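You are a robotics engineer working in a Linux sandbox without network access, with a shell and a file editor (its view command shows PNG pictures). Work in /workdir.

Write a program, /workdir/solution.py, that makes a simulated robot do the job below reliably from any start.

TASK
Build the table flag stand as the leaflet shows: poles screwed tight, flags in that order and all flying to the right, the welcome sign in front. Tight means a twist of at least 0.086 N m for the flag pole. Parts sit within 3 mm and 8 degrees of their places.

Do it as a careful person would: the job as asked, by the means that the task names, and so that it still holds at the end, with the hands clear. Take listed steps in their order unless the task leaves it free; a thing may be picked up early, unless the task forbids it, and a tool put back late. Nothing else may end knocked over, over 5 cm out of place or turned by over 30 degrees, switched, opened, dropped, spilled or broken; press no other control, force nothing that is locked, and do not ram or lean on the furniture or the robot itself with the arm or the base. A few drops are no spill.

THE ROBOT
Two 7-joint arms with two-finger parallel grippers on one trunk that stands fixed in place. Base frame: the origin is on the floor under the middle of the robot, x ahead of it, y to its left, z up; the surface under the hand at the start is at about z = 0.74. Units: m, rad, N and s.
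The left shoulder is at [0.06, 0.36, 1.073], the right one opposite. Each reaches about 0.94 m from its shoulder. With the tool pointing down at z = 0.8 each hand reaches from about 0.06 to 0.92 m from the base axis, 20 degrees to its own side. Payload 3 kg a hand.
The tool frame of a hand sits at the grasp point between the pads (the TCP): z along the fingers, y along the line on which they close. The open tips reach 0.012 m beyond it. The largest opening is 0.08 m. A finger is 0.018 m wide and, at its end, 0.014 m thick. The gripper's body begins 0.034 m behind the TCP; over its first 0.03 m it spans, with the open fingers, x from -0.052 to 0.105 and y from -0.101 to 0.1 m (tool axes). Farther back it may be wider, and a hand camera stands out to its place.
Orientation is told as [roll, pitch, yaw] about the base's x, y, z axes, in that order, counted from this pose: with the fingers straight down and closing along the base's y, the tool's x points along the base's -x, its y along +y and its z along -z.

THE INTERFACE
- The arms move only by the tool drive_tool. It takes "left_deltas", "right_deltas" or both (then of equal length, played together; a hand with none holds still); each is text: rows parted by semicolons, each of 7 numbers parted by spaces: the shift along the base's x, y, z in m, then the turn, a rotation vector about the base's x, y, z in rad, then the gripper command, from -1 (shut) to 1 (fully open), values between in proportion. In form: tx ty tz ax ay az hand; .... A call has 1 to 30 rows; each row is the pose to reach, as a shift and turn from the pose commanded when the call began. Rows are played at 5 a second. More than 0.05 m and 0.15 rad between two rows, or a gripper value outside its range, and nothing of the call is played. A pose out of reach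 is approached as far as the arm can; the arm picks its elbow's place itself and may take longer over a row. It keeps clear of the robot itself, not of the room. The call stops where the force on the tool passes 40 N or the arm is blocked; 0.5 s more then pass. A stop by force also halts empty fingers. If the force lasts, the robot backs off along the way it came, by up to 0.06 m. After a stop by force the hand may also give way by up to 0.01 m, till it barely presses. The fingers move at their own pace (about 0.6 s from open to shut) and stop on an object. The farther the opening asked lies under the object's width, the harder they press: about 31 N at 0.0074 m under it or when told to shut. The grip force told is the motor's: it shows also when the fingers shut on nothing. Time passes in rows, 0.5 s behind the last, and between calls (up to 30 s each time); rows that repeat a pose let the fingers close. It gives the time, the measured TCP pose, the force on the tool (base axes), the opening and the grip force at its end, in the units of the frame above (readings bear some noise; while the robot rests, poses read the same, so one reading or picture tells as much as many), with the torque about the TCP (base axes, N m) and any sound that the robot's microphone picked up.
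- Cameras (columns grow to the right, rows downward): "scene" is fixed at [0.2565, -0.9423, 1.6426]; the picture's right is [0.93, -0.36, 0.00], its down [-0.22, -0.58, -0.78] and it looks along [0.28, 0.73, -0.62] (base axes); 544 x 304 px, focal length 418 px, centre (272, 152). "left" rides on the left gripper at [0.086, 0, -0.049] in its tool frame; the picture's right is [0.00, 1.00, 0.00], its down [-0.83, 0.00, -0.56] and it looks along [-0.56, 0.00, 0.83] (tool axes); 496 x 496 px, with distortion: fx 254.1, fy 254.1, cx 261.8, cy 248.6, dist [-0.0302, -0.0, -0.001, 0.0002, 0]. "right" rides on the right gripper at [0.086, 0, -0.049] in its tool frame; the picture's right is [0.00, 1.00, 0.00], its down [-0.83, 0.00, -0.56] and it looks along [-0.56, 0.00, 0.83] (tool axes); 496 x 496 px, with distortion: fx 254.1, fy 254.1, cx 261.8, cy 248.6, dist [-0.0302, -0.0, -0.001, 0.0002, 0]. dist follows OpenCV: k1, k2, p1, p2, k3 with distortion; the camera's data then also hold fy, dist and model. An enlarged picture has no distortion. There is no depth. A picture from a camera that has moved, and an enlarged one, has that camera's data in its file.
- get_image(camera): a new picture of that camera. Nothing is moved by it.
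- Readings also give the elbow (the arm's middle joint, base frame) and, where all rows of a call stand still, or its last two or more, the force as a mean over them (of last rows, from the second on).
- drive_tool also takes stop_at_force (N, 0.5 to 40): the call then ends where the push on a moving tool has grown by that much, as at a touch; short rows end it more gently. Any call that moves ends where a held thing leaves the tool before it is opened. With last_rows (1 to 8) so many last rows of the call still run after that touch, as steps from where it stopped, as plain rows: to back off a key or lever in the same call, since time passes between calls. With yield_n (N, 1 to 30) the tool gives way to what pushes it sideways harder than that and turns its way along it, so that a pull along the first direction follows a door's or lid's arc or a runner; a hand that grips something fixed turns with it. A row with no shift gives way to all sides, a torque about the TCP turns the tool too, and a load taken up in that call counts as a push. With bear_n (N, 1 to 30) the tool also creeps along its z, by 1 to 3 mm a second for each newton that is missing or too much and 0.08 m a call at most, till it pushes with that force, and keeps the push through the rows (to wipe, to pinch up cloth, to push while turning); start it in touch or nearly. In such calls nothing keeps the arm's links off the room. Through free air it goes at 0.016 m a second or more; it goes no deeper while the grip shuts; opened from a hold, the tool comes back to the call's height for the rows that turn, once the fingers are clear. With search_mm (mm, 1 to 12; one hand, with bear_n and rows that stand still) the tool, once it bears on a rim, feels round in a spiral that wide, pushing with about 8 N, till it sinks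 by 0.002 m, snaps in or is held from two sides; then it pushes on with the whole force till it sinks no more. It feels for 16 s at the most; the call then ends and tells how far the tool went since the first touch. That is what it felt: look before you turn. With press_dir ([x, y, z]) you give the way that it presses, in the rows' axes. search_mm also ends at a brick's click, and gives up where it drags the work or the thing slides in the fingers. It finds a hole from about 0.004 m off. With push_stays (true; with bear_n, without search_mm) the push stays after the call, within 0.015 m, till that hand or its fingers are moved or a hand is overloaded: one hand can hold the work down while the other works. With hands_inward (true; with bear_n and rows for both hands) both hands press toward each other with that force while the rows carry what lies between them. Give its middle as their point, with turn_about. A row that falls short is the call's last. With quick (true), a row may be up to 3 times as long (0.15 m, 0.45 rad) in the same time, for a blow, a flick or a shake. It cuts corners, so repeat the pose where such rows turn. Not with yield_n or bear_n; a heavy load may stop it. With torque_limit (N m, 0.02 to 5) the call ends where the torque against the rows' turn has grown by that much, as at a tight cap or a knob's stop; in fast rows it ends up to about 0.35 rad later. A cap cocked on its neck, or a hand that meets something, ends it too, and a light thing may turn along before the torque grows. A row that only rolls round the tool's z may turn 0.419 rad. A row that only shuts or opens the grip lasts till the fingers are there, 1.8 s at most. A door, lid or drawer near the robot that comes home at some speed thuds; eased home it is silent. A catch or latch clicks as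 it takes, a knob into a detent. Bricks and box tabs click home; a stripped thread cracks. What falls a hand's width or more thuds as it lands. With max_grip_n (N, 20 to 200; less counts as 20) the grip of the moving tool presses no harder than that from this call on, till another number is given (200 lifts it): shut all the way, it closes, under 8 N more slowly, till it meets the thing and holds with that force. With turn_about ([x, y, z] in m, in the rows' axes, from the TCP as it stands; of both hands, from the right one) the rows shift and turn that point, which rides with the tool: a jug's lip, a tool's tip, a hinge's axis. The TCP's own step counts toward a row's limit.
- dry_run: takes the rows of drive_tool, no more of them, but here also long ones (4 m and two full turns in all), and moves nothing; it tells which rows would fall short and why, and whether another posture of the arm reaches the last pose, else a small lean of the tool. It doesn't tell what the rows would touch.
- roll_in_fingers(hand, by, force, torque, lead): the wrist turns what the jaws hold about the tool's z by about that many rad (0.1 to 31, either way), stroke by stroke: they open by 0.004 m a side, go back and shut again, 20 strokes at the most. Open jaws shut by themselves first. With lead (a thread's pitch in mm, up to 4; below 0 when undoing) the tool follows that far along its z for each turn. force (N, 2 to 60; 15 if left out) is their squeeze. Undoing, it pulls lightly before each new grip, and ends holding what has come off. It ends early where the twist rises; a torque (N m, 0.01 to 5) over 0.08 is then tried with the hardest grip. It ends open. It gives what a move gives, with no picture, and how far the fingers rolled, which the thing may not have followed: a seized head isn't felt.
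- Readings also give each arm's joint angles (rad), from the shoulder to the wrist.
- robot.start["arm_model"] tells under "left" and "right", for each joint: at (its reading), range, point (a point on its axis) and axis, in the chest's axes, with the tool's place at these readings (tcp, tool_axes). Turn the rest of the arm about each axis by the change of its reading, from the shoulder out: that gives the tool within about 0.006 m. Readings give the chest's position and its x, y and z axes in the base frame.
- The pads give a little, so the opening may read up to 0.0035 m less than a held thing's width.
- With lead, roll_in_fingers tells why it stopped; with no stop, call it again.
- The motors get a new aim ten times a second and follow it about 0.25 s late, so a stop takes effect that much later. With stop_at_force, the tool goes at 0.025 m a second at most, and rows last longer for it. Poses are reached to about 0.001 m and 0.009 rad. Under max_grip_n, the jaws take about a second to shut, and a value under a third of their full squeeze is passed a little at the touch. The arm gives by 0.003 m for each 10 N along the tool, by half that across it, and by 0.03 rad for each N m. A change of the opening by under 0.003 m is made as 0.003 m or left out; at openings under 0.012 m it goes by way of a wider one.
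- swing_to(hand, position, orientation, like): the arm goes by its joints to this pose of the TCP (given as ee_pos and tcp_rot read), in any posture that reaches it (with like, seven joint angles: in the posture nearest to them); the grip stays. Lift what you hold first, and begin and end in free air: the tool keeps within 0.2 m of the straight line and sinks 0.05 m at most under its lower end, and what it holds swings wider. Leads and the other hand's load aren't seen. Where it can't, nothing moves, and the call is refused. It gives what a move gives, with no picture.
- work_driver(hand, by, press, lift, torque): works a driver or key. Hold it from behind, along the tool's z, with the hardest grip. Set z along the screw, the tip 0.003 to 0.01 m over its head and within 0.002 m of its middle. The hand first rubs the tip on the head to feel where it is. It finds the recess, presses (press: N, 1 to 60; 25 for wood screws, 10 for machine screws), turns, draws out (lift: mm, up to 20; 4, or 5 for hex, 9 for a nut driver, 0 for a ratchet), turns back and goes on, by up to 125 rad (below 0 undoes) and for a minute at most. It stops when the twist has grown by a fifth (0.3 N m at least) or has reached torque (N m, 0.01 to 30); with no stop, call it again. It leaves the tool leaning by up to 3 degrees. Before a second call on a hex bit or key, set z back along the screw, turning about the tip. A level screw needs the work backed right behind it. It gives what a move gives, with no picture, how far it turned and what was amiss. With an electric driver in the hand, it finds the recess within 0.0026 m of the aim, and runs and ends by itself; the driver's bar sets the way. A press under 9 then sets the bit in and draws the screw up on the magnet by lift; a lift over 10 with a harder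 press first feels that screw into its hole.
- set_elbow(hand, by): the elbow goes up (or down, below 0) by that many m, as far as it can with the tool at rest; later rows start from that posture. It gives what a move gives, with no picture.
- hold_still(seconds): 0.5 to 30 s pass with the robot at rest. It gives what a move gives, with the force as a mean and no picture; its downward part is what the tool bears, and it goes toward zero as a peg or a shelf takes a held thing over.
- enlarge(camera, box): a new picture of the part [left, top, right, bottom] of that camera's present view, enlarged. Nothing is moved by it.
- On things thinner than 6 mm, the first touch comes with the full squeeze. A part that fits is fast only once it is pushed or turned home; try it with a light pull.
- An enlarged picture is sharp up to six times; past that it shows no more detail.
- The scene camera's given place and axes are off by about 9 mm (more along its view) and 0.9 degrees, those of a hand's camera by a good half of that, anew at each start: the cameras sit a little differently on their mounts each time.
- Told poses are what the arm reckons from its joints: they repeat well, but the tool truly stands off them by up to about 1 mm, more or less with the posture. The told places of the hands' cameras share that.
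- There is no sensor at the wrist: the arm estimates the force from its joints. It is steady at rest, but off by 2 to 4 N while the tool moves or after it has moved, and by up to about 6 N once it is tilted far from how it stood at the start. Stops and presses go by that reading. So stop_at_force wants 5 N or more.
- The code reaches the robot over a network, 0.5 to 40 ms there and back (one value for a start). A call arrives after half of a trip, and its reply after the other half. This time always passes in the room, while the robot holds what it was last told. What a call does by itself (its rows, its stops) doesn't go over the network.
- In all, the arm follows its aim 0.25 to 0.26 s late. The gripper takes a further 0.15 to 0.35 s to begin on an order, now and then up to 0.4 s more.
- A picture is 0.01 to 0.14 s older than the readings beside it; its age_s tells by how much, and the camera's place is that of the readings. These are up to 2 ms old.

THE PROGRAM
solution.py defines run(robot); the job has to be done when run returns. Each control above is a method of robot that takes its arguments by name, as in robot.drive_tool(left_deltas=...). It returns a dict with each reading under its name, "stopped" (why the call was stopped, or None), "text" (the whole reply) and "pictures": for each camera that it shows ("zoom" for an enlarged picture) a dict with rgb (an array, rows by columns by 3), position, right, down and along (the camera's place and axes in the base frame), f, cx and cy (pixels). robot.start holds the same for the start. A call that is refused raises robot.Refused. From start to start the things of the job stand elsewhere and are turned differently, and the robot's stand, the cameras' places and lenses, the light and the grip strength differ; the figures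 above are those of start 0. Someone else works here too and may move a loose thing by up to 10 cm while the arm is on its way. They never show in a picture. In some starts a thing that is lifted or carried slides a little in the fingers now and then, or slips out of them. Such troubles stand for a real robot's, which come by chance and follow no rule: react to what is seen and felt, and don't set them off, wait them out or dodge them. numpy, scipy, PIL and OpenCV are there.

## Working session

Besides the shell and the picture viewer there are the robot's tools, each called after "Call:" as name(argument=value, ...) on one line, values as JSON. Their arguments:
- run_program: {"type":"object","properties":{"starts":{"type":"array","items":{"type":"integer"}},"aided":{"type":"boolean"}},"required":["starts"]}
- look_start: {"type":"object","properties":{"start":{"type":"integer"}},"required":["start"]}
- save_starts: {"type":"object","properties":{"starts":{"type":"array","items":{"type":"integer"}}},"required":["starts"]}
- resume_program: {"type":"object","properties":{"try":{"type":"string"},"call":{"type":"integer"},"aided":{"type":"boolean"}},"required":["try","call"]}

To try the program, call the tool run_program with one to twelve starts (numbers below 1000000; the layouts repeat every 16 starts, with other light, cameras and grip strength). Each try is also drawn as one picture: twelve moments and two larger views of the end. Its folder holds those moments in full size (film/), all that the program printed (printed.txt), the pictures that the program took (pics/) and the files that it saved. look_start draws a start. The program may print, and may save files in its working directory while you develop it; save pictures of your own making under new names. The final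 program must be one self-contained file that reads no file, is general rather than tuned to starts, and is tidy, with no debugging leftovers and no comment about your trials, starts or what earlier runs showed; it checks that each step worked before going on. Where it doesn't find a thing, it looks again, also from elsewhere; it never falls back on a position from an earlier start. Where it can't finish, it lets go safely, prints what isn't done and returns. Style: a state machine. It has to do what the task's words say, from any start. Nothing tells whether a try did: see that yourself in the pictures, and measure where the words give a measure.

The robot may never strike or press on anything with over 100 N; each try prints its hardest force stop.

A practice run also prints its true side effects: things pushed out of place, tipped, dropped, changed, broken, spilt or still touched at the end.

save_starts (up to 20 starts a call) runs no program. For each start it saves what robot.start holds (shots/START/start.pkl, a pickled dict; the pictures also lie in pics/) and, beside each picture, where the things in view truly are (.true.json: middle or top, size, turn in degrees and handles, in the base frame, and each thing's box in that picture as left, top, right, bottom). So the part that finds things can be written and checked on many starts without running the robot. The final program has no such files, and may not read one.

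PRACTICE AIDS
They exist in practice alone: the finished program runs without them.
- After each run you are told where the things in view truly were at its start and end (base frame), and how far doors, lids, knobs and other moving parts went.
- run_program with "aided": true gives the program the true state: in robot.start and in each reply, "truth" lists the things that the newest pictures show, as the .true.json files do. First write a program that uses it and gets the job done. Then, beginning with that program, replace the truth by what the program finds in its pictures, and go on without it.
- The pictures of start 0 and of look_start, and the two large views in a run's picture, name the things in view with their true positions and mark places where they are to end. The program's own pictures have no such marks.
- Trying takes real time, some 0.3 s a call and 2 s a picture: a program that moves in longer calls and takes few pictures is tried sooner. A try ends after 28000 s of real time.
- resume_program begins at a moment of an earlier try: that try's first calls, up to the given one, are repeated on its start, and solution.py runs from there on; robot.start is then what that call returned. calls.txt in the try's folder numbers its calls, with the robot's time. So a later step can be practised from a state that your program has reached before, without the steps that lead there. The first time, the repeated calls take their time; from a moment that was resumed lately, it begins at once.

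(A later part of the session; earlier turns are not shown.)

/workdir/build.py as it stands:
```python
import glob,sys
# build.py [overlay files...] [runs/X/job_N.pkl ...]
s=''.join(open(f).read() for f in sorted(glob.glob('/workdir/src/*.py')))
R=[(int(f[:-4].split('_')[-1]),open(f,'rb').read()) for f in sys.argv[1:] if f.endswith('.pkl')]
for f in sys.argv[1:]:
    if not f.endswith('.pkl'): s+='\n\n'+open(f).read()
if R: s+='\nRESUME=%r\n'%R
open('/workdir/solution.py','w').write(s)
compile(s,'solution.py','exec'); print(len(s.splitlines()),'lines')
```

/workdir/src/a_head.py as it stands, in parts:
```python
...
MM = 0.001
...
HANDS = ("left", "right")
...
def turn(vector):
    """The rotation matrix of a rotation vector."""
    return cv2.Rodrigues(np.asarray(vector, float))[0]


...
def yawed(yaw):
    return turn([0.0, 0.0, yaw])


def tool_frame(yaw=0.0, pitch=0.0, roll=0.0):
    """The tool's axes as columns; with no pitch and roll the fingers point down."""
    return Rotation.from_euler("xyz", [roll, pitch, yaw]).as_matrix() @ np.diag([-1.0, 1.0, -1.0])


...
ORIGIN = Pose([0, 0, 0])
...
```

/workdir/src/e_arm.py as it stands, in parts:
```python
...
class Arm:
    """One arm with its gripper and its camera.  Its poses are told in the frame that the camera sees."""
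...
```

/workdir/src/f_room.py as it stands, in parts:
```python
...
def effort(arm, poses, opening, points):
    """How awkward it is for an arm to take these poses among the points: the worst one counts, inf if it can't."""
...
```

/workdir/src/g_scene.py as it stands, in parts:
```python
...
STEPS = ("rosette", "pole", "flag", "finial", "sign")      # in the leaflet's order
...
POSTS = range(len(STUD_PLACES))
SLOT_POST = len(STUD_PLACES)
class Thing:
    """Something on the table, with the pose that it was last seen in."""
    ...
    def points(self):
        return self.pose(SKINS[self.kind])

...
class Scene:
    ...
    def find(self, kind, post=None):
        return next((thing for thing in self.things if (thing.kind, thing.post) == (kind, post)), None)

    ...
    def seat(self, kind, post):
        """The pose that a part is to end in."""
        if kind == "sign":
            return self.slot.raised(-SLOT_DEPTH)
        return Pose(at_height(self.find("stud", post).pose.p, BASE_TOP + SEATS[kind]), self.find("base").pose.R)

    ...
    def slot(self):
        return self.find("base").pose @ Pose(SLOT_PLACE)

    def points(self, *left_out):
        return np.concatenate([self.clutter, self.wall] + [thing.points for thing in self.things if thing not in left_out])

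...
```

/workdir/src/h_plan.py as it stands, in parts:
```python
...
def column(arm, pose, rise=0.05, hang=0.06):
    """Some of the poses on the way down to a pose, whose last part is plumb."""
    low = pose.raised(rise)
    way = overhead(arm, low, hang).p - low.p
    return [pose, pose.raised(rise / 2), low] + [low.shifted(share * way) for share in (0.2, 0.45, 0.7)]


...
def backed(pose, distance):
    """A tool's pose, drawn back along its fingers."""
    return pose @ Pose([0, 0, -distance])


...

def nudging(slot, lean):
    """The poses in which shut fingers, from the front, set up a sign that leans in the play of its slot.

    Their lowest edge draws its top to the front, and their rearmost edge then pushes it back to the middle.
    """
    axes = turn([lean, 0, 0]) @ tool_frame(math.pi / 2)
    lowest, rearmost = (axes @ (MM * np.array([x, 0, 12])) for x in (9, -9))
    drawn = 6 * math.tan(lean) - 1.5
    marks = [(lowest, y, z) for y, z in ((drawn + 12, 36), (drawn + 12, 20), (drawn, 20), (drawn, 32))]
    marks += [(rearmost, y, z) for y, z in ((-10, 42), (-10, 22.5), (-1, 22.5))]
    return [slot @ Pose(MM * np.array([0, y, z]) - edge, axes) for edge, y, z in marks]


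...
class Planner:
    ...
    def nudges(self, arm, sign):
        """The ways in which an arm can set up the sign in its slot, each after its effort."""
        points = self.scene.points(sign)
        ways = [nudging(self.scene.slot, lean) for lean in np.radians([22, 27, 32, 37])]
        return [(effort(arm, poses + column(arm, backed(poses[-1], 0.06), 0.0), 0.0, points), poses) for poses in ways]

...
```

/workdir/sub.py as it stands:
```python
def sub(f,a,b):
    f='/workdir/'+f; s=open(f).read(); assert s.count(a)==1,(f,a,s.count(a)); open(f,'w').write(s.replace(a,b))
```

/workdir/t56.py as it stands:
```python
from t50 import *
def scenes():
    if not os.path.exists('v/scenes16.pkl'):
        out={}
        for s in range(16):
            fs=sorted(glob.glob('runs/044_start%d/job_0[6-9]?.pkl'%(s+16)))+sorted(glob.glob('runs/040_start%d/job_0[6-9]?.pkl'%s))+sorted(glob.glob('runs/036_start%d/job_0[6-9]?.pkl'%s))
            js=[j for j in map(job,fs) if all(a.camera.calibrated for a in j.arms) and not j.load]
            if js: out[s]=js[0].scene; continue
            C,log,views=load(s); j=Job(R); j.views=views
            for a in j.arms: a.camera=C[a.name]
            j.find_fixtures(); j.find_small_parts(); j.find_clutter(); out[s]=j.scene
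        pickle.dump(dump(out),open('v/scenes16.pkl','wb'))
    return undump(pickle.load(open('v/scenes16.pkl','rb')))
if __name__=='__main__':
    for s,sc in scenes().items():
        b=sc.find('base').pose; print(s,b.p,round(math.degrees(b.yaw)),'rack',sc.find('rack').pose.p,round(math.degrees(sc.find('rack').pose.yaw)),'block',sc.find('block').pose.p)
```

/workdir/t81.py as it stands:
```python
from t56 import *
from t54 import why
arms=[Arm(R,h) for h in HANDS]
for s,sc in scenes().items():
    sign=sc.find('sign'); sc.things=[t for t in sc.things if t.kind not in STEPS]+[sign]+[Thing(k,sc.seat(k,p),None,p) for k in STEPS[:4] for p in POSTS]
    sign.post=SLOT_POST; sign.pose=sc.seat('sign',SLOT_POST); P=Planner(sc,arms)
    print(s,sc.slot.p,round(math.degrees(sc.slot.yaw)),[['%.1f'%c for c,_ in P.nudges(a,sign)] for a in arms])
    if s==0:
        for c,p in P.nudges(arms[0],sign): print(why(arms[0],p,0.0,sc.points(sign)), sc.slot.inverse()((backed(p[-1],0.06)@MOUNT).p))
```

```bash
cd /workdir && cat src/j_work.py
```

```text
# ------------------------------------------------------------------ skills

# How far a part may shift (mm) and turn (mrad) in the fingers: across the pads, through them, and along its own z.
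PLAY = {"rosette": (2, 0.3, 2, 5, 30, 0), "pole": (0.6, 0.3, 3, 5, 30, 0), "flag": (0.5, 0.3, 3, 5, 80, 40),
        "finial": (0.3, 0.3, 3, 15, 15, 0)}
SMALL_TURNS = sorted(np.arange(-6, 7) * 0.05, key=abs)      # by which a part may have turned on its post or in a pinch


class Worker:
    """The motions and measurements that the job is made of."""

    def __init__(self, robot):
        self.robot = robot
        self.arms = [Arm(robot, name) for name in HANDS]
        self.scene = Scene()
        self.planner = Planner(self.scene, self.arms)
        self.aim = None     # the arm that was sent somewhere last, and the pose
        self.load = None    # the part that is held
        self.holder = None  # the arm that holds it
        self.grip = None
        self.fumbles = 0    # the setbacks since it was taken

    @property
    def load_pose(self):
        return self.holder.pose @ self.grip.inverse()

    # -------- getting about

    def hang(self, arm):
        """How far below the tool's point the hand and its load can reach."""
        if arm is not self.holder:
            return 0.06
        return max(0.06, np.linalg.norm(SKINS[self.load.kind] - self.grip.p, axis=1).max())

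    def make_way(self, arm):
        for other in self.arms:
            if other is not arm:
                self.park(other)

    def travel(self, arm, goal):
        """Goes to a pose on a low way, if that has room, else over everything."""
        self.make_way(arm)
        self.aim = arm, goal
        if arm is self.holder:
            poses = self.planner.carry(arm, self.load, self.grip, goal)
        else:
            poses = arm.line(arm.pose, goal, Arm.NEAR)
            if flat_distance(arm.pose.p, goal.p) > 0.15 or effort(arm, poses, arm.asked, self.scene.points()) > EASY:
                poses = None
        arm.follow((poses or self.swing_over(arm, goal)) + [goal])

    def swing_over(self, arm, goal):
        """Rises and swings over everything until it stands above a pose.  Returns the way down to it."""
        first, last = (overhead(arm, pose, self.hang(arm)) for pose in (arm.pose, goal))
        stop = arm.play(arm.line(arm.pose, first, 0.025) + arm.line(first, arm.upright(first), Arm.TRAVEL))
        if arm.pose.p[2] < first.p[2] - 0.02:
            raise Trouble(f"the {arm.name} arm could not rise ({stop})")
        arm.swing_to(arm.upright(last))
        return arm.line(arm.pose, last, Arm.TRAVEL) + arm.line(last, goal, 0.025)

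    def aloft(self, arm, x, y, yaw=0.0):
        """Goes to a pose high over the table, unless it is there."""
        goal = arm.upright(overhead(arm, Pose([x, y, 1.12], tool_frame(yaw)), self.hang(arm)))
        if np.linalg.norm(arm.pose.p - goal.p) > 0.01:
            self.swing_over(arm, goal)

    def park(self, arm):
        wall = self.scene.wall[0, 1] if len(self.scene.wall) else 0.56
        self.aloft(arm, 0.36, min(0.6 * arm.side, wall - 0.16))

    def back_off(self, arm):
        """Takes the hand a little way out of whatever it was doing."""
        if arm.asked == 0 and not arm.loaded:
            arm.jaws(min(arm.opening + 16 * MM, Arm.OPEN))
        if arm.pose.p[2] < CRUISE + 0.11:
            away = arm.pose.raised(0.09) if arm.loaded and arm.pose.lean < 0.7 else backed(arm.pose, 0.09)
            arm.play(arm.line(arm.pose, away, 8 * MM))

    # -------- measuring

    def screens(self, views, thing):
        """The pieces of other things that may hide a thing, or be taken for it."""
        def distances(other):
            return np.linalg.norm(other.points.mean(0) - [view.eye.p for view in views], axis=1)

        return [piece for other in self.scene.things if other is not thing and other.kind not in FIXTURES + ("peg",)
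                and (other.golden and thing.golden or any(distances(other) < distances(thing))) for piece in other.pieces]

    def measure(self, views, thing, spread, reach, screens=None, guesses=None, pivot=ORIGIN, shape=None):
        """A thing's pose in some pictures, from the best of some guesses; Trouble if it isn't there."""
        screens, fits = self.screens(views, thing) if screens is None else screens, []
        for guess in guesses or [thing.pose]:
            fits.append(fit(views, shape or thing.shape, guess, thing.feature, spread, reach, screens, pivot))
            if fits[-1][1] > 0.95 and thing.kind != "sign":
                break
        pose, quality = max(fits, key=lambda found: found[1])
        thing.doubts = 0 if quality >= 0.5 else thing.doubts + 1
        if thing.doubts:
            raise Trouble(f"a {thing.kind} is not where it was expected")
        return pose

    def sight(self, arm, thing, reach):
        """Measures a standing thing from where the hand is."""
        points = thing.points
        view = arm.look(points[points[:, 2] > points[:, 2].max() - 0.06], reach + (3 if thing.kind in ROUND else 12) * MM)
        spread = {"flag": (8, 8, 0.3, 3, 3, 100), "sign": (8, 8, 0.3, 3, 0, 20),
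                  "pole": (5, 5, 0.3, 8, 8, 0)}.get(thing.kind, (8, 8, 0.2, 0, 0, 0))
        if thing.post is not None:      # its place is known, but it may sit too high
            spread = (1.5, 1.5, 3) + spread[3:]
        turns = {"flag": SMALL_TURNS, "sign": np.arange(-4, 5) * 0.025}.get(thing.kind, (0.0,))
        shape = SIGN_EDGE if thing.kind == "sign" else thing.shape
        peg = self.scene.peg_under(thing) if thing.kind == "flag" else None
        thing.pose = self.measure([view], thing, spread, reach, guesses=[spun(thing.pose, angle) for angle in turns], shape=shape)
        if peg:
            peg.pose = Pose(thing.pose.p)

    def sight_post(self, view, target):
        """Measures where a post stands, by its flag if it has one and then by its topmost part."""
        scene, post = self.scene, target.post
        flag, guess = scene.find("flag", post), target.pose
        screens = [piece for other in scene.things if other.post != post and other.golden or other is self.load
                   for piece in other.pieces]
        if flag:
            found = self.measure([view], flag, (6, 6, 0.2, 0, 0, 60), 8 * MM, screens, [spun(flag.pose, angle) for angle in SMALL_TURNS])
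            guess, flag.pose = guess.shifted(at_height(found.p - flag.pose.p, 0)), Pose(flag.pose.p, found.R)
            screens += [found(piece) for piece in flag.shape]
        tip = POLE_LENGTH * UP if target.kind == "pole" else np.zeros(3)
        lean = 3 if target.kind == "pole" else 0
        found = self.measure([view], target, (6, 6, 0.05, lean, lean, 0), (2 if flag else 8) * MM, screens, [guess], Pose(tip))
        scene.shift_post(post, found(tip) - target.pose(tip))

    def fit_load(self, views, axis, turns, play, shape, screens):
        """Measures how the held part sits in the fingers; it may have slid along an axis, and turned between the pads."""
        tool, part = self.holder.pose, self.load
        across = unit(np.cross(tool.R[:, 1], axis))
        frame = Pose(tool.p, np.c_[across, np.cross(axis, across), axis])
        own, fits = frame.inverse() @ self.load_pose, []
        for slide, (pitch, yaw) in itertools.product((0, 6 * MM, 12 * MM), turns):
            guess = frame.nudged([0, 0, -slide, 0, pitch, yaw]) @ own
            left_out = [guess(piece) for piece in part.shape[len(shape):]]
            pose, quality = fit(views, shape, guess, part.feature, play, 6 * MM, screens + left_out, own.inverse())
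            risen = (pose @ own.inverse()).p @ axis - tool.p @ axis     # a part does not slide up into the hand
            fits.append((quality - 0.1 * bool(fits) - 0.5 * ramp(risen, 5 * MM, 10 * MM), pose))
            if fits[-1][0] > 0.85:
                break
        quality, pose = max(fits, key=lambda found: found[0])
        if quality < 0.5:
            raise Trouble(f"the {part.kind} has shifted in the fingers")
        part.pose, self.grip = pose, pose.inverse() @ tool

    def check_load(self, views):
        """Measures the held part in pictures of its own hand."""
        part, turns = self.load, [(0, 0)]
        part.pose = self.load_pose
        if part.kind == "flag":
            droop = np.sign(-self.grip.R[1, 1] * (self.grip.p[0] - 0.045))
            turns = list(itertools.product((0, 0.15 * droop, 0.3 * droop), (0, -0.06, 0.06)))
        shape = part.shape[:1] if part.kind == "finial" else part.shape     # the ball mirrors the hand, and has no clear outline
        self.fit_load(views, part.pose.R[:, 2], turns, PLAY[part.kind], shape, self.screens(views, part))

    def look_round(self, arm, points):
        """Pictures of some points under the hand: from where it is and, if it has room to turn, from the side."""
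        views, room = [arm.look(points, 8 * MM)], self.scene.points()
        ways = [arm.line(arm.pose, spun(arm.pose, angle), Arm.NEAR) for angle in (1.3, -1.3, 0.8, -0.8)]
        cost, way = cheapest((effort(arm, way[::-3], arm.asked, room) - len(way) / 5, way) for way in ways)
        if cost < EASY:
            arm.follow(way)
            views.append(arm.look(points, 8 * MM))
        return views

    def check_seat(self, arm, part):
        """Measures a mounted part under the hand.  Returns how far it is too high, and turned."""
        seat = self.scene.seat(part.kind, part.post)
        views = self.look_round(arm, np.r_[part.points, seat(SKINS[part.kind])])
        play = 2 if len(views) > 1 or part.doubts else 0.5
        lean = {"pole": 4, "flag": 10, "finial": 25}.get(part.kind, 0)
        spread = (play, play, 3, lean, lean, 80 * (part.kind == "flag"))
        places = [part.pose] + [Pose(seat.p, part.pose.R)] * int(part.pose.p[2] > seat.p[2] + 4 * MM)
        guesses = [spun(pose, angle) for pose in places for angle in (SMALL_TURNS if part.kind == "flag" else (0,))]
        found = self.measure(views, part, spread, 6 * MM, guesses=guesses)
        part.pose = Pose(found.p, yawed(found.yaw))
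        return found.p[2] - seat.p[2], 0.0 if part.kind in ROUND else wrap(found.yaw - seat.yaw)

    def check_sign(self, arm, sign):
        """Measures the sign in its slot from the front.  Returns how far it is too high, and leans."""
        seat, pivot = self.scene.seat("sign", sign.post), Pose(SLOT_DEPTH / 2 * UP)
        guesses = [seat @ pivot @ Pose(np.zeros(3), turn([lean, 0, 0])) @ pivot.inverse() for lean in (0, 0.17, -0.17)]
        view = arm.look(seat(SKINS["sign"]), 8 * MM)
        found = self.measure([view], sign, (2, 2, 3, 100, 20, 10), 6 * MM, [], guesses, pivot, SIGN_IN_SLOT)
        sign.pose = Pose((found @ pivot).p, seat.R) @ pivot.inverse()
        return sign.pose.p[2] - seat.p[2], math.asin(found.R[:, 2] @ seat.R[:, 1])

    def rack_risen(self, view):
        """Whether the rack has come up with the hand: it then hides the table round its place."""
        corners = self.scene.find("rack").pose(RACK_SURROUND)
        ring = np.concatenate([np.linspace(a, b, 40) for a, b in zip(corners, np.roll(corners, 1, 0))])
        pixels = np.float32(np.clip(view.project(ring), -9, 999))[None]
        clear = 1 - view.cover(view.hand_pieces())
        seen, wood = (cv2.remap(np.float32(mask), pixels, None, cv2.INTER_NEAREST).sum()
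                      for mask in (clear, clear * is_light_wood(*view.tints())))
        return wood > 0.45 * (seen + 5)

    def look_at_load(self):
        points = self.load_pose(SKINS[self.load.kind])
        return self.holder.look(np.r_[points, points - 10 * MM * UP], 10 * MM)

    def vantage(self, arm, poses, target):
        """Of some poses of the tool, a free one from which the target and the load show against a plain background."""
        tip = target.points[target.points[:, 2].argmax()]
        golden = np.concatenate([thing.points for thing in self.scene.things if thing.golden and thing is not self.load])
        golden = golden[np.linalg.norm(golden[:, :2] - target.pose.p[:2], axis=1) > 20 * MM]
        points = self.scene.points(self.load)

        def cost(pose):
            eye = (pose @ MOUNT).p
            rays = (golden - eye) / np.linalg.norm(golden - eye, axis=1, keepdims=True)
            apart = [np.linalg.norm(rays - unit(point - eye), axis=1).min() for point in (tip, (pose @ self.grip.inverse()).p)]
            return effort(arm, [pose], arm.asked, points) + 3 * math.exp(-apart[0] / 0.04) + 2 * math.exp(-apart[1] / 0.06)

        return min(poses, key=cost)

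    # -------- taking and leaving

    def come_down(self, arm, goal, height):
        """Comes to a pose from straight above, ready to stop at a touch."""
        arm.move(goal.raised(height))
        for force in (9, 12):
            if not arm.feel(goal.p - arm.pose.p, Arm.GENTLE, force):
                return arm.settle(goal, 0.6 * MM)
        raise Trouble("the fingers met something on their way down")

    def grasp(self, arm, thing, grasp):
        """Looks at a part from close by and shuts the fingers on it."""
        grip, expected = thing.pose.inverse() @ grasp, thing.pose
        arm.asked = WIDE[thing.kind]
        self.travel(arm, arm.pulled_in(grasp.raised(0.055)))
        self.sight(arm, thing, 14 * MM)
        if thing.kind == "pole":
            tip = POLE_LENGTH * UP
            thing.pose = Pose(thing.pose(tip) - tip, expected.R)
        grasp = Pose(thing.pose.p, yawed(thing.pose.yaw)) @ grip
        self.come_down(arm, grasp, thing.points[:, 2].max() - grasp.p[2] + 20 * MM)
        self.shut_on(arm, thing, grip, grasp)

    def shut_on(self, arm, thing, grip, grasp):
        """Shuts the fingers, which have been brought to a grasp, and makes the part their load."""
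        if arm.jaws(0.0):       # the tips have caught on the floor
            arm.move(backed(arm.pose, MM))
            arm.jaws(0.0)
        if not arm.holds():
            thing.doubts += thing is not self.load
            raise Trouble(f"the fingers missed the {thing.kind}")
        if self.holder:
            self.holder.loaded = False
        self.grip = grip @ Pose(grasp.inverse()(arm.pose.p) * (1, 0, 1))     # the pads centre the part
        self.load, self.holder, self.fumbles, arm.loaded = thing, arm, 0, True

    def take(self, arm, thing, grasp):
        on_peg = self.scene.peg_under(thing)
        self.grasp(arm, thing, grasp)
        arm.move(arm.pose.raised({"flag": 0.05, "pole": 0.04, "sign": 0.02}.get(thing.kind, 0.03)), 8 * MM)
        if thing.kind != "sign":
            view = self.look_at_load()
            if on_peg and self.rack_risen(view):
                self.let_down()
                raise Trouble(f"the {thing.kind} is jammed on its peg")
            self.check_load([view])

    def unload(self, pose, post=None):
        """Notes that the held part now rests at a pose, on the table or on a post."""
        self.load.pose, self.load.post, self.holder.loaded = pose, post, False
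< truncated lines 274-309 >
...ad()])
        arm.move(over.raised(-0.01) @ self.grip, 8 * MM)
        if self.lower(TABLE + 5 * MM, 2 * MM) < 2 * MM:
            self.lower(TABLE + (-1.5 if part.kind == "sign" else 0.1) * MM, Arm.CREEP)     # the sign's height is not measured
        self.unload(Pose(at_height(self.load_pose.p, TABLE), yawed(self.load_pose.yaw)))
        part.fetched = True
        for _ in range(0 if part.kind in ROUND else 2):     # a plate on its edge falls over if it is let go at once
            arm.jaws(arm.opening + 3.3 * MM)
        arm.jaws(WIDE[part.kind])
        arm.move(arm.pose.raised(0.055), 10 * MM)
        self.sight(arm, part, 8 * MM)

    def swing(self, flag, angle):
        """Pushes a flag round on its peg, until its panel is within reach."""
        goal = flag.pose.yaw + angle
        _, arm, poses = self.planner.swing_stroke(flag, angle)
        arm.asked = 0.0
        self.travel(arm, arm.pulled_in(poses[0].raised(0.055)))
        expected = flag.pose
        self.sight(arm, flag, 14 * MM)
        mend = Pose(flag.pose.p, yawed(flag.pose.yaw)) @ expected.inverse()
        poses = [Pose(mend(pose.p), pose.R) for pose in poses]
        self.come_down(arm, poses[0], 18 * MM)
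        arm.follow(poses, stop_at_force=14)
        flag.pose = Pose(flag.pose.p, yawed(goal))
        off = 4 * MM * flag.pose.R[:, 1]
        arm.follow([arm.pose.shifted(off)] + arm.line(arm.pose.shifted(off), arm.pose.shifted(off + 0.055 * UP), Arm.NEAR))
        self.sight(arm, flag, 8 * MM)

    # -------- rescuing

    def reach_in(self, arm, grasp):
        """Comes to a grasp along the fingers.  If their tips are near a floor there, they feel for it and stay just off it."""
        ready, gap = backed(grasp, 25 * MM), box_gap(grasp, finger_boxes(arm.asked), floor=self.scene.floor(grasp.p))
        beyond = max(gap, 0) + 2.5 * MM if gap < 3 * MM else 0.0
        arm.move(ready, 10 * MM)
        arm.settle(ready, 0.6 * MM)
        for force, back, step in ((9, 6 * MM, Arm.GENTLE), (7, -beyond, Arm.CREEP), (10, 1.5 * MM, Arm.CREEP)):
            if grasp.inverse()(arm.pose.p)[2] < -back - 0.5 * MM:
                arm.feel(backed(grasp, back).p - arm.pose.p, step, force)
        deepest = arm.pose
        if grasp.inverse()(deepest.p)[2] < -4.5 * MM:
            raise Trouble("the fingers met something on their way in")
        for _ in range(6 if beyond else 0):
            if arm.pose.p[2] < deepest.p[2] + 0.3 * MM:
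                arm.move(arm.pose.raised(0.6 * MM))

    def pick_up(self, arm, thing, grasp, width):
        """Looks at a fallen part from close by, pinches it and lifts it."""
        grip, level = thing.pose.inverse() @ grasp, thing.pose.inverse() @ Pose(grasp.p)
        arm.asked = width + PINCH_ROOM
        self.travel(arm, arm.pulled_in(backed(grasp, 0.06)))
        thing.pose = self.measure([arm.look(thing.points, 10 * MM)], thing, (4, 4, 0.3, 5, 5, 40), 6 * MM, pivot=level)
        grasp = thing.pose @ grip
        if abs(slope := grasp.R[2, 1]) < 0.07:      # both tips have to come close to the floor
            grasp = Pose(grasp.p, turn(slope * unit(np.cross(UP, grasp.R[:, 1]))) @ grasp.R)
        self.reach_in(arm, grasp)
        self.shut_on(arm, thing, grip, grasp)
        if abs(arm.opening + MM - width) > 3.5 * MM:
            self.lose_load()
            raise Trouble(f"the fingers have a wrong hold of the {thing.kind}")
        arm.move(arm.pose.raised(0.05), 6 * MM)

    def push(self, arm, thing, start, end):
        """Pushes or drags a fallen part along with shut fingers, as far as it goes with ease."""
        arm.asked, way = 0.0, end.p - start.p
        self.travel(arm, arm.pulled_in(backed(start, 0.06)))
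        thing.doubts, thing.pushes = 1, thing.pushes + 1
        self.reach_in(arm, start)
        if footprint_depth(thing.corners, start([[0, 0, 12 * MM]]))[0] > 10 * MM:
            arm.feel(-8 * MM * UP)
            arm.play([arm.pose] * 3 + arm.line(arm.pose, arm.pose.shifted(way), Arm.GENTLE), bear_n=6)
            clear = arm.pose.raised(4 * MM)
        else:
            arm.feel(way, Arm.GENTLE, 9)
            clear = arm.pose.shifted(-3 * MM * unit(way))
        thing.pose = thing.pose.shifted(at_height(arm.pose.p - start.p, 0))
        arm.follow([clear] + arm.line(clear, backed(clear, 0.06), 8 * MM))

    def hand_over(self):
        """Lets the other hand take the held part from above, so that it can be stood up."""
        giver, part = self.holder, self.load
        taker = next(arm for arm in self.arms if arm is not giver)
        pose, take = self.planner.hand_over(giver, taker, part, self.grip)
        self.travel(giver, pose @ self.grip)
        taker.asked, grasp = WIDE[part.kind], self.load_pose @ take
        self.aim = taker, grasp @ Pose([0, -0.025, -0.06])
        taker.follow(self.swing_over(taker, backed(grasp, 0.15)))
        if part.kind != "sign":     # it can't slide far in a pinch by its edges, and shows badly against the white hand
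            views = []
            for side in (-0.025, 0.025):
                taker.move(grasp @ Pose([0, side, -0.06]))
                views.append(taker.look(self.load_pose(SKINS[part.kind]), 15 * MM))
            tips = [giver.pose(piece) for piece in box_pieces(finger_boxes(giver.opening)[::2])]
            turns = [(pitch, 0) for pitch in SMALL_TURNS]
            self.fit_load(views, -giver.pose.R[:, 2], turns, (3, 2, 3, 20, 80, 20), part.shape, tips)
            grasp = self.load_pose @ take
        taker.move(backed(grasp, 0.06))
        self.reach_in(taker, grasp)
        self.shut_on(taker, part, take, grasp)
        giver.jaws(giver.opening + PINCH_ROOM)
        giver.move(backed(giver.pose, 0.04), 5 * MM, stop_at_force=12)
        giver.move(backed(giver.pose, 0.11))

    def lay_down(self):
        """Lays the held part on the table, however it sits in the fingers."""
        arm = self.holder
        self.travel(arm, self.planner.lay_down(arm, self.load, self.grip).raised(self.hang(arm)))
        self.let_down()

    def let_down(self):
        """Lowers the held part onto whatever is under it, and leaves it there."""
        arm = self.holder
        arm.play(arm.line(arm.pose, arm.pose.raised(TABLE - arm.pose.p[2]), Arm.GENTLE), stop_at_force=9)
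        self.lose_load()
        self.back_off(arm)

    # -------- fitting

    def line_up(self, post):
        """Brings the held part just over its post, by a picture that shows both.  Returns the pose of its seat."""
        arm, part, scene = self.holder, self.load, self.scene
        kind = part.kind
        cost, seated = self.planner.delivery(arm, kind, self.grip, post, part)
        if cost == math.inf:
            raise Trouble(f"the {kind} can't be brought to its post")
        axes = yawed((seated @ self.grip.inverse()).yaw)
        entry = ENTRIES[kind] - SEATS[kind]
        target = scene.find({"rosette": "stud", "pole": "rosette"}.get(kind, "pole"), post)
        over = Pose(scene.seat(kind, post).p, axes).raised(entry + 20 * MM) @ self.grip
        self.travel(arm, self.vantage(arm, [over @ Pose([0, y, 0]) for y in (-0.02, 0.02, -0.03, 0.03, -0.04, 0.04)], target))

        part.pose = self.load_pose
        own = SKINS[kind]
        foot = part.pose(own[(own[:, 2] < 0.06) & (np.linalg.norm(own[:, :2], axis=1) < 0.02)])
        top = target.points[target.points[:, 2] > target.points[:, 2].max() - 0.025]
        view = arm.look(np.r_[foot, top], 9 * MM)
        self.check_load([view] if kind == "rosette" else [view, self.look_at_load()])
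        self.sight_post(view, target)
        seat = Pose(scene.seat(kind, post).p, axes)
        if kind == "pole":
            over = view.tool.shifted(seat.raised(entry).p - part.pose.p)
        else:
            over = seat.raised(entry) @ self.grip
        high, low = over.raised(15 * MM), over.raised(2 * MM)
        arm.follow(arm.line(arm.pose, high, Arm.NEAR) + arm.line(high, low, 7 * MM))
        arm.settle(low, point=self.grip.inverse().p)
        return seat

    def thread_on(self, post):
        """Gets the held part's hole onto its post.  Returns the pose of its seat."""
        arm, kind = self.holder, self.load.kind
        inside = BASE_TOP + ENTRIES[kind] - 4 * MM
        for attempt in range(3):
            seat = self.line_up(post)
            arm.feel(-8 * MM * UP)
            if self.load_pose.p[2] > inside:
                arm.play([arm.pose] * 6, bear_n=5, **({"search_mm": 3} if attempt else {}))
            if self.load_pose.p[2] < inside:
                return seat
            arm.move(arm.pose.raised(20 * MM))
        raise Trouble(f"the {kind} does not go onto its post")

    def drive_home(self, seat, post):
        """Brings the held part, which is on its post, down to its seat and leaves it there."""
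        arm, part = self.holder, self.load
        if part.kind == "finial":
            arm.play([arm.pose] * 10, bear_n=20)
        elif part.kind != "pole":
            missing = self.lower(seat.p[2] + 0.5 * MM, Arm.GENTLE)
            if missing > ENTRIES[part.kind] - SEATS[part.kind] - 9 * MM:
                raise Trouble(f"the {part.kind} sticks on its post")
            if missing > 4 * MM:    # it is jammed in the fingers; once let go it lines up with its post
                seat = seat.raised(missing)
        self.unload(seat, post)
        if part.kind == "pole":
            self.spin(arm, part)
        arm.jaws(WIDE[part.kind])
        arm.move(arm.pose.raised(0.05), 10 * MM)

    def spin(self, arm, pole):
        """Spins a pole down its thread by its tip, until the twist rises."""
        for _ in range(4):
            stop = arm.call(self.robot.roll_in_fingers, hand=arm.name, by=31, force=30, torque=0.1, lead=1.0)
            arm.asked = arm.opening
            pole.spun += arm.reply.get("fingers rolled", 0.0)
            if stop and "twist" not in stop and "too hard" not in stop:
                raise Trouble(f"the pole could not be spun ({stop})")
            if pole.spun > (0.5 if stop else 1.4) * THREAD_TURN:     # weak fingers slip on the tip before the twist rises
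                return
            if stop:    # the thread has caught too soon
                arm.call(self.robot.roll_in_fingers, hand=arm.name, by=-pole.spun - 1, force=30, lead=-1.0)
                pole.spun = 0.0
        raise Trouble("the pole does not run down its thread")

    def reseat(self, arm, part, grasp):
        """Takes hold of a part that sits badly on its post, turns it the right way and drives it home."""
        post = part.post
        self.grasp(arm, part, grasp)
        seat, pose = self.scene.seat(part.kind, post), self.load_pose
        angle = wrap(seat.yaw - pose.yaw) if part.kind == "flag" else 0.0
        arm.follow([spun(pose, share * angle) @ self.grip for share in np.linspace(0, 1, 2 + int(abs(angle) / 0.08))])
        self.drive_home(seat, post)

    def sight_slot(self, arm, sign):
        """A picture of the sign and of the slot, whose place is measured by the nearest rosette."""
        scene = self.scene
        rosette = min((scene.find("rosette", post) for post in (1, 2)), key=lambda it: flat_distance(it.pose.p, (arm.pose @ MOUNT).p))
        view = arm.look(np.r_[sign.points, rosette.points], 8 * MM)
        shift = self.measure([view], rosette, (3, 3, 0.3, 0, 0, 0), 5 * MM, scene.find("pole", rosette.post).pieces).p - rosette.pose.p
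        for post in POSTS:
            scene.shift_post(post, shift)
        return view

    def slot_in(self, post):
        """Sets the held sign's foot into the slot's mouth, and raises the sign until it drops in."""
        arm, sign, scene = self.holder, self.load, self.scene
        centred = grip_for("sign", 0.0 if self.grip.R[1, 1] > 0 else math.pi)
        self.travel(arm, backed(scene.slot @ LEANING_SIGN @ self.grip, 0.06))
        arm.move(backed(arm.pose, -0.045), 8 * MM)
        for attempt in range(5):
            sign.pose = self.load_pose
            view = self.sight_slot(arm, sign)
            sign.pose, clearness = edge_on_sign(view, view.tool @ centred.inverse())
            if clearness < 0.48:
                raise Trouble("the sign has shifted in the fingers")
            self.grip = sign.pose.inverse() @ view.tool
            mouth = scene.slot @ LEANING_SIGN
            if attempt and np.all(np.abs(mouth.inverse()(sign.pose.p)) < (0.9 * MM, 1.3 * MM, 2 * MM)):
                break
            ready = backed(mouth @ self.grip, 5 * MM)
            arm.move(backed(arm.pose, 5 * MM * bool(attempt)))
            arm.move(ready, 5 * MM)
            arm.settle(ready)
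            arm.feel(5.7 * MM * ready.R[:, 2], force=8)
        else:
            raise Trouble("the sign does not find the slot")
        poses = righting(scene.slot, self.grip)
        self.unload(scene.seat("sign", post), post)
        arm.jaws(WIDE["sign"])
        arm.follow(arm.line(arm.pose, poses[0], 2 * MM) + poses + poses[-1:] * 4, stop_at_force=15)
        arm.move(backed(arm.pose, 0.06), 8 * MM)

    def straighten(self, arm, sign):
        """Sets the sign upright, in the place where it has just been measured."""
        cost, poses = cheapest(self.planner.nudges(arm, sign))
        if cost == math.inf:
            raise Trouble("there is no room to set the sign upright")
        shift = at_height(sign.pose.p - self.scene.slot.p, 0)
        poses = [pose.shifted(shift) for pose in poses]
        arm.jaws(0.0)
        arm.move(poses[-3], 8 * MM)
        arm.settle(poses[-3])
        arm.follow([row for start, end in itertools.pairwise([arm.pose] + poses)
                    for row in arm.line(start, end, 2 * MM) + [end] * 2], stop_at_force=14)
        arm.move(backed(poses[-1], 0.06), 8 * MM)

    def wrench(self, pole):
        """Tightens a pole by its thick shaft, where the fingers have twice the lever, until they slip."""
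        for arm, stroke in self.planner.wrench_strokes(pole):
            arm.asked, outside = 30 * MM, withdrawn(stroke[0], 0.06)
            self.make_way(arm)
            way = self.swing_over(arm, outside)
            if arm.can_follow(way + arm.line(outside, stroke[0], Arm.NEAR) + stroke):
                break
        else:
            raise Trouble("there is no room to tighten a pole")
        self.aim = arm, outside
        arm.follow(way + [outside])
        self.measure([arm.look(pole.points, 8 * MM)], pole, (3, 3, 3, 3, 3, 0), 6 * MM, [])
        for _ in range(2):
            arm.move(stroke[0], 10 * MM)
            arm.settle(stroke[0], 0.6 * MM)
            arm.jaws(0.0)
            if not 8 * MM < arm.opening < 14 * MM:
                raise Trouble("the fingers missed the pole's shaft")
            stop = arm.play([Pose(arm.pose.p, pose.R @ stroke[0].R.T @ arm.pose.R) for pose in stroke])
            arm.jaws(30 * MM)
            if stop:
                raise Trouble(f"the tightening stroke was cut short ({stop})")
        arm.move(stroke[0], 10 * MM)
        arm.move(outside)
```

```bash
cd /workdir && grep -n "def effort" -A32 src/*.py | cut -d- -f3- | head -60; grep -n "def wrung" -B22 -A14 src/e_arm.py | cut -d- -f2-; grep -n "def nudges" -A22 src/h_plan.py| cut -d- -f2-; python t81.py
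```

```text
src/f_room.py:59:def effort(arm, poses, opening, points):
    """How awkward it is for an arm to take these poses among the points: the worst one counts, inf if it can't."""
    worst = 0.0
    twists = [arm.twist(pose) for pose in poses]
    slacks = [arm.slack(pose) for pose in poses]
    if min(slacks) < 0 or max(slacks) > 0.45 or max(abs(twist) for _, twist in twists) > 2.5:
        return math.inf
    for pose, (tilt, twist), slack in zip(poses, twists, slacks):
        near = points[np.linalg.norm(points - pose.p, axis=1) < 0.2]
        fingers = box_gap(pose, finger_boxes(opening), near)
        if fingers < 0.5 * MM:
            return math.inf
        links = link_gap(arm, pose, points[points[:, 2] > TABLE + 0.05])
        body = min(box_gap(pose, BODY_BOXES, near), links / 2 - 4 * MM)     # the arm picks its posture itself
        twist = max(abs(twist), arm.wrung(pose))
        if body < 3 * MM or twist > 2.6:
            return math.inf
        worst = max(worst, 3 * math.exp(-body / 0.012) + math.exp(-fingers / 0.005) + math.exp(-slack / 0.012)
                    + 0.04 * twist ** 2 + np.linalg.norm(tilt))
    return worst + sum(1.5 for pose in arm.shunned if flat_distance(pose.p, poses[0].p) < 0.07
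                       and np.linalg.norm(turn_of(pose.R.T @ poses[0].R)) < 0.45)

    def twisted(self, point, tilt, twist):
        return Pose(point, turn(tilt) @ tool_frame(twist + self.azimuth(point) - self.side * math.pi / 4))

    def wrist(self, pose, forearm=None):
        """The wrist's centre; it lies beside the tool's axis, on the side that the forearm comes from."""
        along = pose.R[:, 2]
        flange = pose.p - HAND_LENGTH * along
        back = self.shoulder - flange if forearm is None else forearm
        return flange + 0.088 * unit(back - (back @ along) * along)

    def posture(self, pose):
        """The wrist, the forearm's axis from there, and the elbow, when the elbow is as high as it can be."""
        wrist = self.wrist(pose)
        for _ in range(2):
            way, length = unit(self.shoulder - wrist), np.linalg.norm(self.shoulder - wrist)
            out = unit(UP - way[2] * way)
            angle = math.acos(min(1.0, (FOREARM ** 2 + length ** 2 - UPPER_ARM ** 2) / (2 * FOREARM * length)))
            forearm = math.cos(angle + 0.212) * way + math.sin(angle + 0.212) * out
            wrist = self.wrist(pose, forearm)
        return wrist, forearm, wrist + FOREARM * (math.cos(angle) * way + math.sin(angle) * out)

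82:    def wrung(self, pose, most=1.5):
        """How far the last joint is from the middle of its range; a lean to the side adds to the twist, by so much at most."""
        twist, forearm = self.twist(pose)[1], self.posture(pose)[1] @ pose.R
        return abs(twist + np.clip(wrap(math.atan2(forearm[1], forearm[0]) + self.side * math.pi / 4 - twist), -most, most))

    def forearm_roll(self, pose):
        """How far the forearm has to roll, so that the wrist bends toward a pose that leans far."""
        wrist, forearm, _ = self.posture(pose)
        inward, bend = (unit(np.cross(forearm, way) + 1e-9) for way in (self.shoulder - wrist, pose.R[:, 2]))
        return math.acos(np.clip(inward @ bend, -1, 1))

    def joints(self, pose):
        """The joint angles that give an upright pose, with the elbow as high as it can be."""
        wrist, forearm, elbow = self.posture(pose)
        heading = self.azimuth(wrist)
478:    def nudges(self, arm, sign):
        """The ways in which an arm can set up the sign in its slot, each after its effort."""
        points = self.scene.points(sign)
        ways = [nudging(self.scene.slot, lean) for lean in np.radians([22, 27, 32, 37])]
        return [(effort(arm, poses + column(arm, backed(poses[-1], 0.06), 0.0), 0.0, points), poses) for poses in ways]

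    def viewpoint(self, part):
        """An arm, and a pose from which it can look at a mounted part."""
        points, rated = self.scene.points(), []
        for arm, grip in itertools.product(self.arms, fitting_grips(part.kind)):
            if part.kind == "sign":
                rated += [(cost, backed(poses[-1], 0.06), arm) for cost, poses in self.nudges(arm, part)]
            else:
                poses = holds(part.kind, self.scene.seat(part.kind, part.post).raised(0.065), grip)
                rated.append((*easiest(arm, poses, WIDE[part.kind], points, 0.0), arm))
        cost, pose, arm = cheapest(rated)
        if cost == math.inf:
            raise Trouble(f"no arm can look at the {part.kind}")
        return arm, pose

    def regrasp(self, part):
        """An arm, and the pose in which it can take hold of a mounted part; a flag is taken by its panel."""
        points, seat, rated = self.scene.points(*self.scene.on_post(part.post)), self.scene.seat(part.kind, part.post), []
0 [0.56 0.05 0.77] -87 [['inf', '3.0', 'inf', 'inf'], ['inf', '3.0', '2.3', 'inf']]
fing 17 body 0 link 25 slack 246..279 twist 1.4 wrung 2.1 [-0.   -0.13  0.1 ]
fing 15 body 3 link 36 slack 255..287 twist 1.4 wrung 2.3 [-0.   -0.14  0.09]
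fing 14 body 8 link 40 slack 262..294 twist 1.4 wrung 2.6 [-0.   -0.15  0.07]
fing 12 body 13 link 48 slack 267..299 twist 1.4 wrung 2.9 [-0.   -0.15  0.06]
1 [0.59 0.15 0.77] -90 [['inf', '2.9', '2.2', 'inf'], ['inf', '3.0', '2.3', '1.9']]
2 [0.53 0.05 0.77] -90 [['inf', '3.0', 'inf', 'inf'], ['inf', '3.0', '2.3', 'inf']]
3 [0.53 0.05 0.77] -90 [['inf', '3.0', 'inf', 'inf'], ['inf', '3.0', '2.3', 'inf']]
4 [0.47 0.06 0.77] -94 [['inf', '3.0', 'inf', 'inf'], ['inf', 'inf', 'inf', 'inf']]
5 [0.5  0.21 0.77] -100 [['inf', 'inf', 'inf', 'inf'], ['inf', '3.0', 'inf', 'inf']]
6 [0.58 0.2  0.77] -90 [['inf', '2.9', '2.2', 'inf'], ['inf', '3.0', '2.3', '1.9']]
7 [0.59 0.21 0.77] -89 [['inf', '2.9', '2.2', 'inf'], ['inf', '3.0', '2.2', '1.9']]
8 [0.53 0.1  0.77] -90 [['inf', '3.0', 'inf', 'inf'], ['inf', '3.0', '2.3', 'inf']]
9 [0.62 0.1  0.77] -85 [['inf', '3.0', '2.2', 'inf'], ['inf', '3.0', '2.2', '1.8']]
10 [ 0.45 -0.12  0.77] 101 [['inf', 'inf', '2.2', '1.8'], ['inf', 'inf', '2.6', '2.0']]
11 [0.53 0.06 0.77] -89 [['inf', '3.0', 'inf', 'inf'], ['inf', '3.0', '2.3', 'inf']]
12 [0.52 0.18 0.77] 67 [['inf', '3.0', '2.3', '1.9'], ['inf', '2.9', '2.2', '1.8']]
13 [0.59 0.26 0.77] -93 [['inf', '2.9', '2.2', '1.9'], ['inf', '3.1', '2.3', '1.9']]
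14 [0.5  0.06 0.77] -21 [['inf', 'inf', 'inf', 'inf'], ['inf', '2.8', '2.1', '1.7']]
15 [ 0.53 -0.05  0.77] -90 [['inf', '3.0', '2.3', 'inf'], ['inf', '3.0', 'inf', 'inf']]
```

```bash
cd /workdir && cp -r src src_bak10 && cat > ed4.py <<'EOF'
from sub import sub
sub('src/h_plan.py','''def nudging(slot, lean):''','''def nudging(slot, lean, yaw):''')
sub('src/h_plan.py','''    axes = turn([lean, 0, 0]) @ tool_frame(math.pi / 2)
    lowest, rearmost = (axes @ (MM * np.array([x, 0, 12])) for x in (9, -9))
    drawn = 6 * math.tan(lean) - 1.5
''','''    axes, corner = yawed(yaw) @ turn([lean, 0, 0]) @ tool_frame(math.pi / 2), math.copysign(12, yaw)
    lowest, rearmost = (axes @ (MM * np.array([9 * side, corner * side, 12])) * (0, 1, 1) for side in (1, -1))
    drawn = 6 * math.tan(lean) * math.cos(yaw) - 1.5
''')
sub('src/h_plan.py','''        points = self.scene.points(sign)
        ways = [nudging(self.scene.slot, lean) for lean in np.radians([22, 27, 32, 37])]
        return [(effort(arm, poses + column(arm, backed(poses[-1], 0.06), 0.0), 0.0, points), poses) for poses in ways]
''','''        points, rated = self.scene.points(sign), []
        for lean, yaw in itertools.product(np.radians([27, 30, 34, 38]), (0, 0.25, -0.25, 0.5, -0.5)):
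            poses = nudging(self.scene.slot, lean, yaw)
            rated.append((effort(arm, poses + column(arm, backed(poses[-1], 0.06), 0.0), 0.0, points) + 2 * abs(yaw), poses))
        return rated
''')
EOF
python ed4.py && python build.py && cat > t82.py <<'EOF'
from t56 import *
from t54 import why
import time
arms=[Arm(R,h) for h in HANDS]
for yaw in (0.3,-0.3):
    p=nudging(ORIGIN,0.5,yaw)
    c=MM*np.array([[x,y,12] for x in (9,-9) for y in (12,-12)])
    print(yaw,np.round(p[2](c)*1000,1).tolist(),np.round(p[-1](c)*1000,1).tolist())
for s,sc in scenes().items():
    sign=sc.find('sign'); sc.things=[t for t in sc.things if t.kind not in STEPS]+[sign]+[Thing(k,sc.seat(k,p),None,p) for k in STEPS[:4] for p in POSTS]
    sign.post=SLOT_POST; sign.pose=sc.seat('sign',SLOT_POST); P=Planner(sc,arms)
    t0=time.process_time()
    print(s,np.round(sc.slot.p[:2],2),round(math.degrees(sc.slot.yaw)),[' '.join('%.1f'%c if c<99 else '-' for c,_ in P.nudges(a,sign)) for a in arms],'%.1f'%(time.process_time()-t0))
EOF
python t82.py; grep -n "def finger_boxes" -B12 -A22 src/f_room.py
```

```text
2785 lines
0.3 [[-10.8, 1.6, 20.0], [12.1, 8.7, 20.0], [-15.5, 16.7, 28.6], [7.4, 23.8, 28.6]] [[-10.8, -23.2, 13.9], [12.1, -16.1, 13.9], [-15.5, -8.1, 22.5], [7.4, -1.0, 22.5]]
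-0.3 [[-12.1, 8.7, 20.0], [10.8, 1.6, 20.0], [-7.4, 23.8, 28.6], [15.5, 16.7, 28.6]] [[-12.1, -16.1, 13.9], [10.8, -23.2, 13.9], [-7.4, -1.0, 22.5], [15.5, -8.1, 22.5]]
0 [0.56 0.05] -87 ['3.0 - - - - 2.5 - - - - - - 3.6 - - - - - - -', '3.0 - - - - 2.5 - - - - 2.1 - - - - - - - - -'] 0.4
1 [0.59 0.15] -90 ['2.9 - - - - 2.4 - - - - - - 3.6 - - - - 3.2 - -', '3.0 - - - - 2.5 - - - - 2.1 - - - - 1.8 3.4 - - -'] 0.5
2 [0.53 0.05] -90 ['3.0 - - - - 2.5 - - - - - - - - - - - - - -', '3.0 - - - - 2.5 - - - - - - - - - - - - - -'] 0.3
3 [0.53 0.05] -90 ['3.0 - - - - 2.5 - - - - - - - - - - - - - -', '3.0 - - - - 2.5 - - - - - - - - - - - - - -'] 0.3
4 [0.47 0.06] -94 ['3.0 - - - - - - - - - - - - - - - - - - -', '- - - - - - - - - - - - - - - - - - - -'] 0.2
5 [0.5  0.21] -100 ['- - - - - - - - - - - - - - - - - - - -', '3.0 - - - - - - - - - - - - - - - - - - -'] 0.2
6 [0.58 0.2 ] -90 ['2.9 - - - - 2.4 - - - - - - 3.6 - - - - 3.2 - -', '3.0 - - - - 2.5 - - - - 2.1 - 3.7 - - 1.8 3.4 - - -'] 0.5
7 [0.59 0.21] -89 ['2.9 - - - - 2.4 - - - - 2.1 - 3.5 - - - - 3.2 - -', '3.0 - - - - 2.5 - - - - 2.1 - 3.7 - - 1.8 3.4 - - -'] 0.6
8 [0.53 0.1 ] -90 ['3.0 - - - - 2.5 - - - - - - 3.7 - - - - 3.3 - -', '3.0 - - - - 2.5 - - - - - - - - - - 3.4 - - -'] 0.5
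9 [0.62 0.1 ] -85 ['3.0 - - - - 2.5 - - - - 2.1 - 3.6 - - - - 3.2 - -', '3.0 - - - - 2.5 - - - - 2.0 - 3.7 - - 1.8 3.3 - - -'] 0.6
10 [ 0.45 -0.12] 101 ['- - - - - 2.4 - - - - 2.0 - 3.6 - - 1.7 3.3 3.2 - -', '- - - - - 2.9 - - - - 2.3 - 3.6 - - 1.9 3.4 3.2 - -'] 0.5
11 [0.53 0.06] -89 ['3.0 - - - - 2.5 - - - - - - - - - - - - - -', '3.0 - - - - 2.5 - - - - - - - - - - - - - -'] 0.3
12 [0.52 0.18] 67 ['3.0 - - - - 2.5 - - - - 2.1 - - - - 1.8 3.4 - - -', '2.9 - - - - 2.4 - - - - 2.0 - 3.5 - - 1.7 - 3.1 - -'] 0.4
13 [0.59 0.26] -93 ['2.9 - - - - 2.4 - - - - 2.1 - 3.5 - - 1.8 - 3.0 - -', '3.1 - - - - 2.6 - - - - 2.1 - 4.2 - - 1.9 3.4 3.7 - -'] 0.5
14 [0.5  0.06] -21 ['- - - - - - - - - - - - - - - - - - - -', '2.8 - - - - 2.3 - - - - 1.9 - 3.4 - - 1.6 3.2 3.0 - -'] 0.3
15 [ 0.53 -0.05] -90 ['3.0 - - - - 2.5 - - - - - - 3.6 - - - - - - -', '3.0 - - - - 2.5 - - - - - - - - - - - - - -'] 0.3
11-            shares = np.array([(i, j, count - i - j) for i in range(count + 1) for j in range(count + 1 - i)]) / count
12-            points.append(shares @ corners)
13-    points = np.concatenate(points)
14-    points = points[np.argsort(-points[:, 2])]
15-    return points[np.unique(np.floor(points / spacing), axis=0, return_index=True)[1]]
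16-
17-
18-BODY_BOXES = MM * np.array([[(-24, -101, -70), (24, 101, -34)], [(-31, -102, -135), (31, 102, -70)],
19-                            [(-52, -18, -90), (-20, 18, -41)], [(24, -9, -100), (75, 9, -55)],
20-                            [(70, -17, -88), (108, 17, -40)]])
21-
22-
23:def finger_boxes(opening):
24-    inner = opening / 2 / MM
25-    boxes = np.array([[(-9, inner, -12), (9, inner + 14, 12)], [(-11, inner, -34), (11, inner + 26, -12)]])
26-    return MM * np.concatenate([boxes, np.sort(boxes * (1, -1, 1), axis=1)])
27-
28-
29-def hand_boxes(opening):
30-    return np.concatenate([finger_boxes(opening), BODY_BOXES])
31-
32-
33-def box_pieces(boxes):
34-    return [brick(*box.T / MM) for box in boxes]
35-
36-
37-def box_gap(pose, boxes, points=np.zeros((0, 3)), floor=TABLE):
38-    """The least distance from boxes in the tool's frame to the points and to the floor."""
39-    own = pose.inverse()(points)
40-    gap = min(np.linalg.norm(own - np.clip(own, low, high), axis=1).min(initial=1.0) for low, high in boxes)
41-    return min(gap, pose.p[2] + (boxes * pose.R[2]).min(1).sum(1).min() - floor)
42-
43-
44-def link_gap(arm, pose, points):
45-    """The least distance from the wrist and the forearm to the points."""
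```

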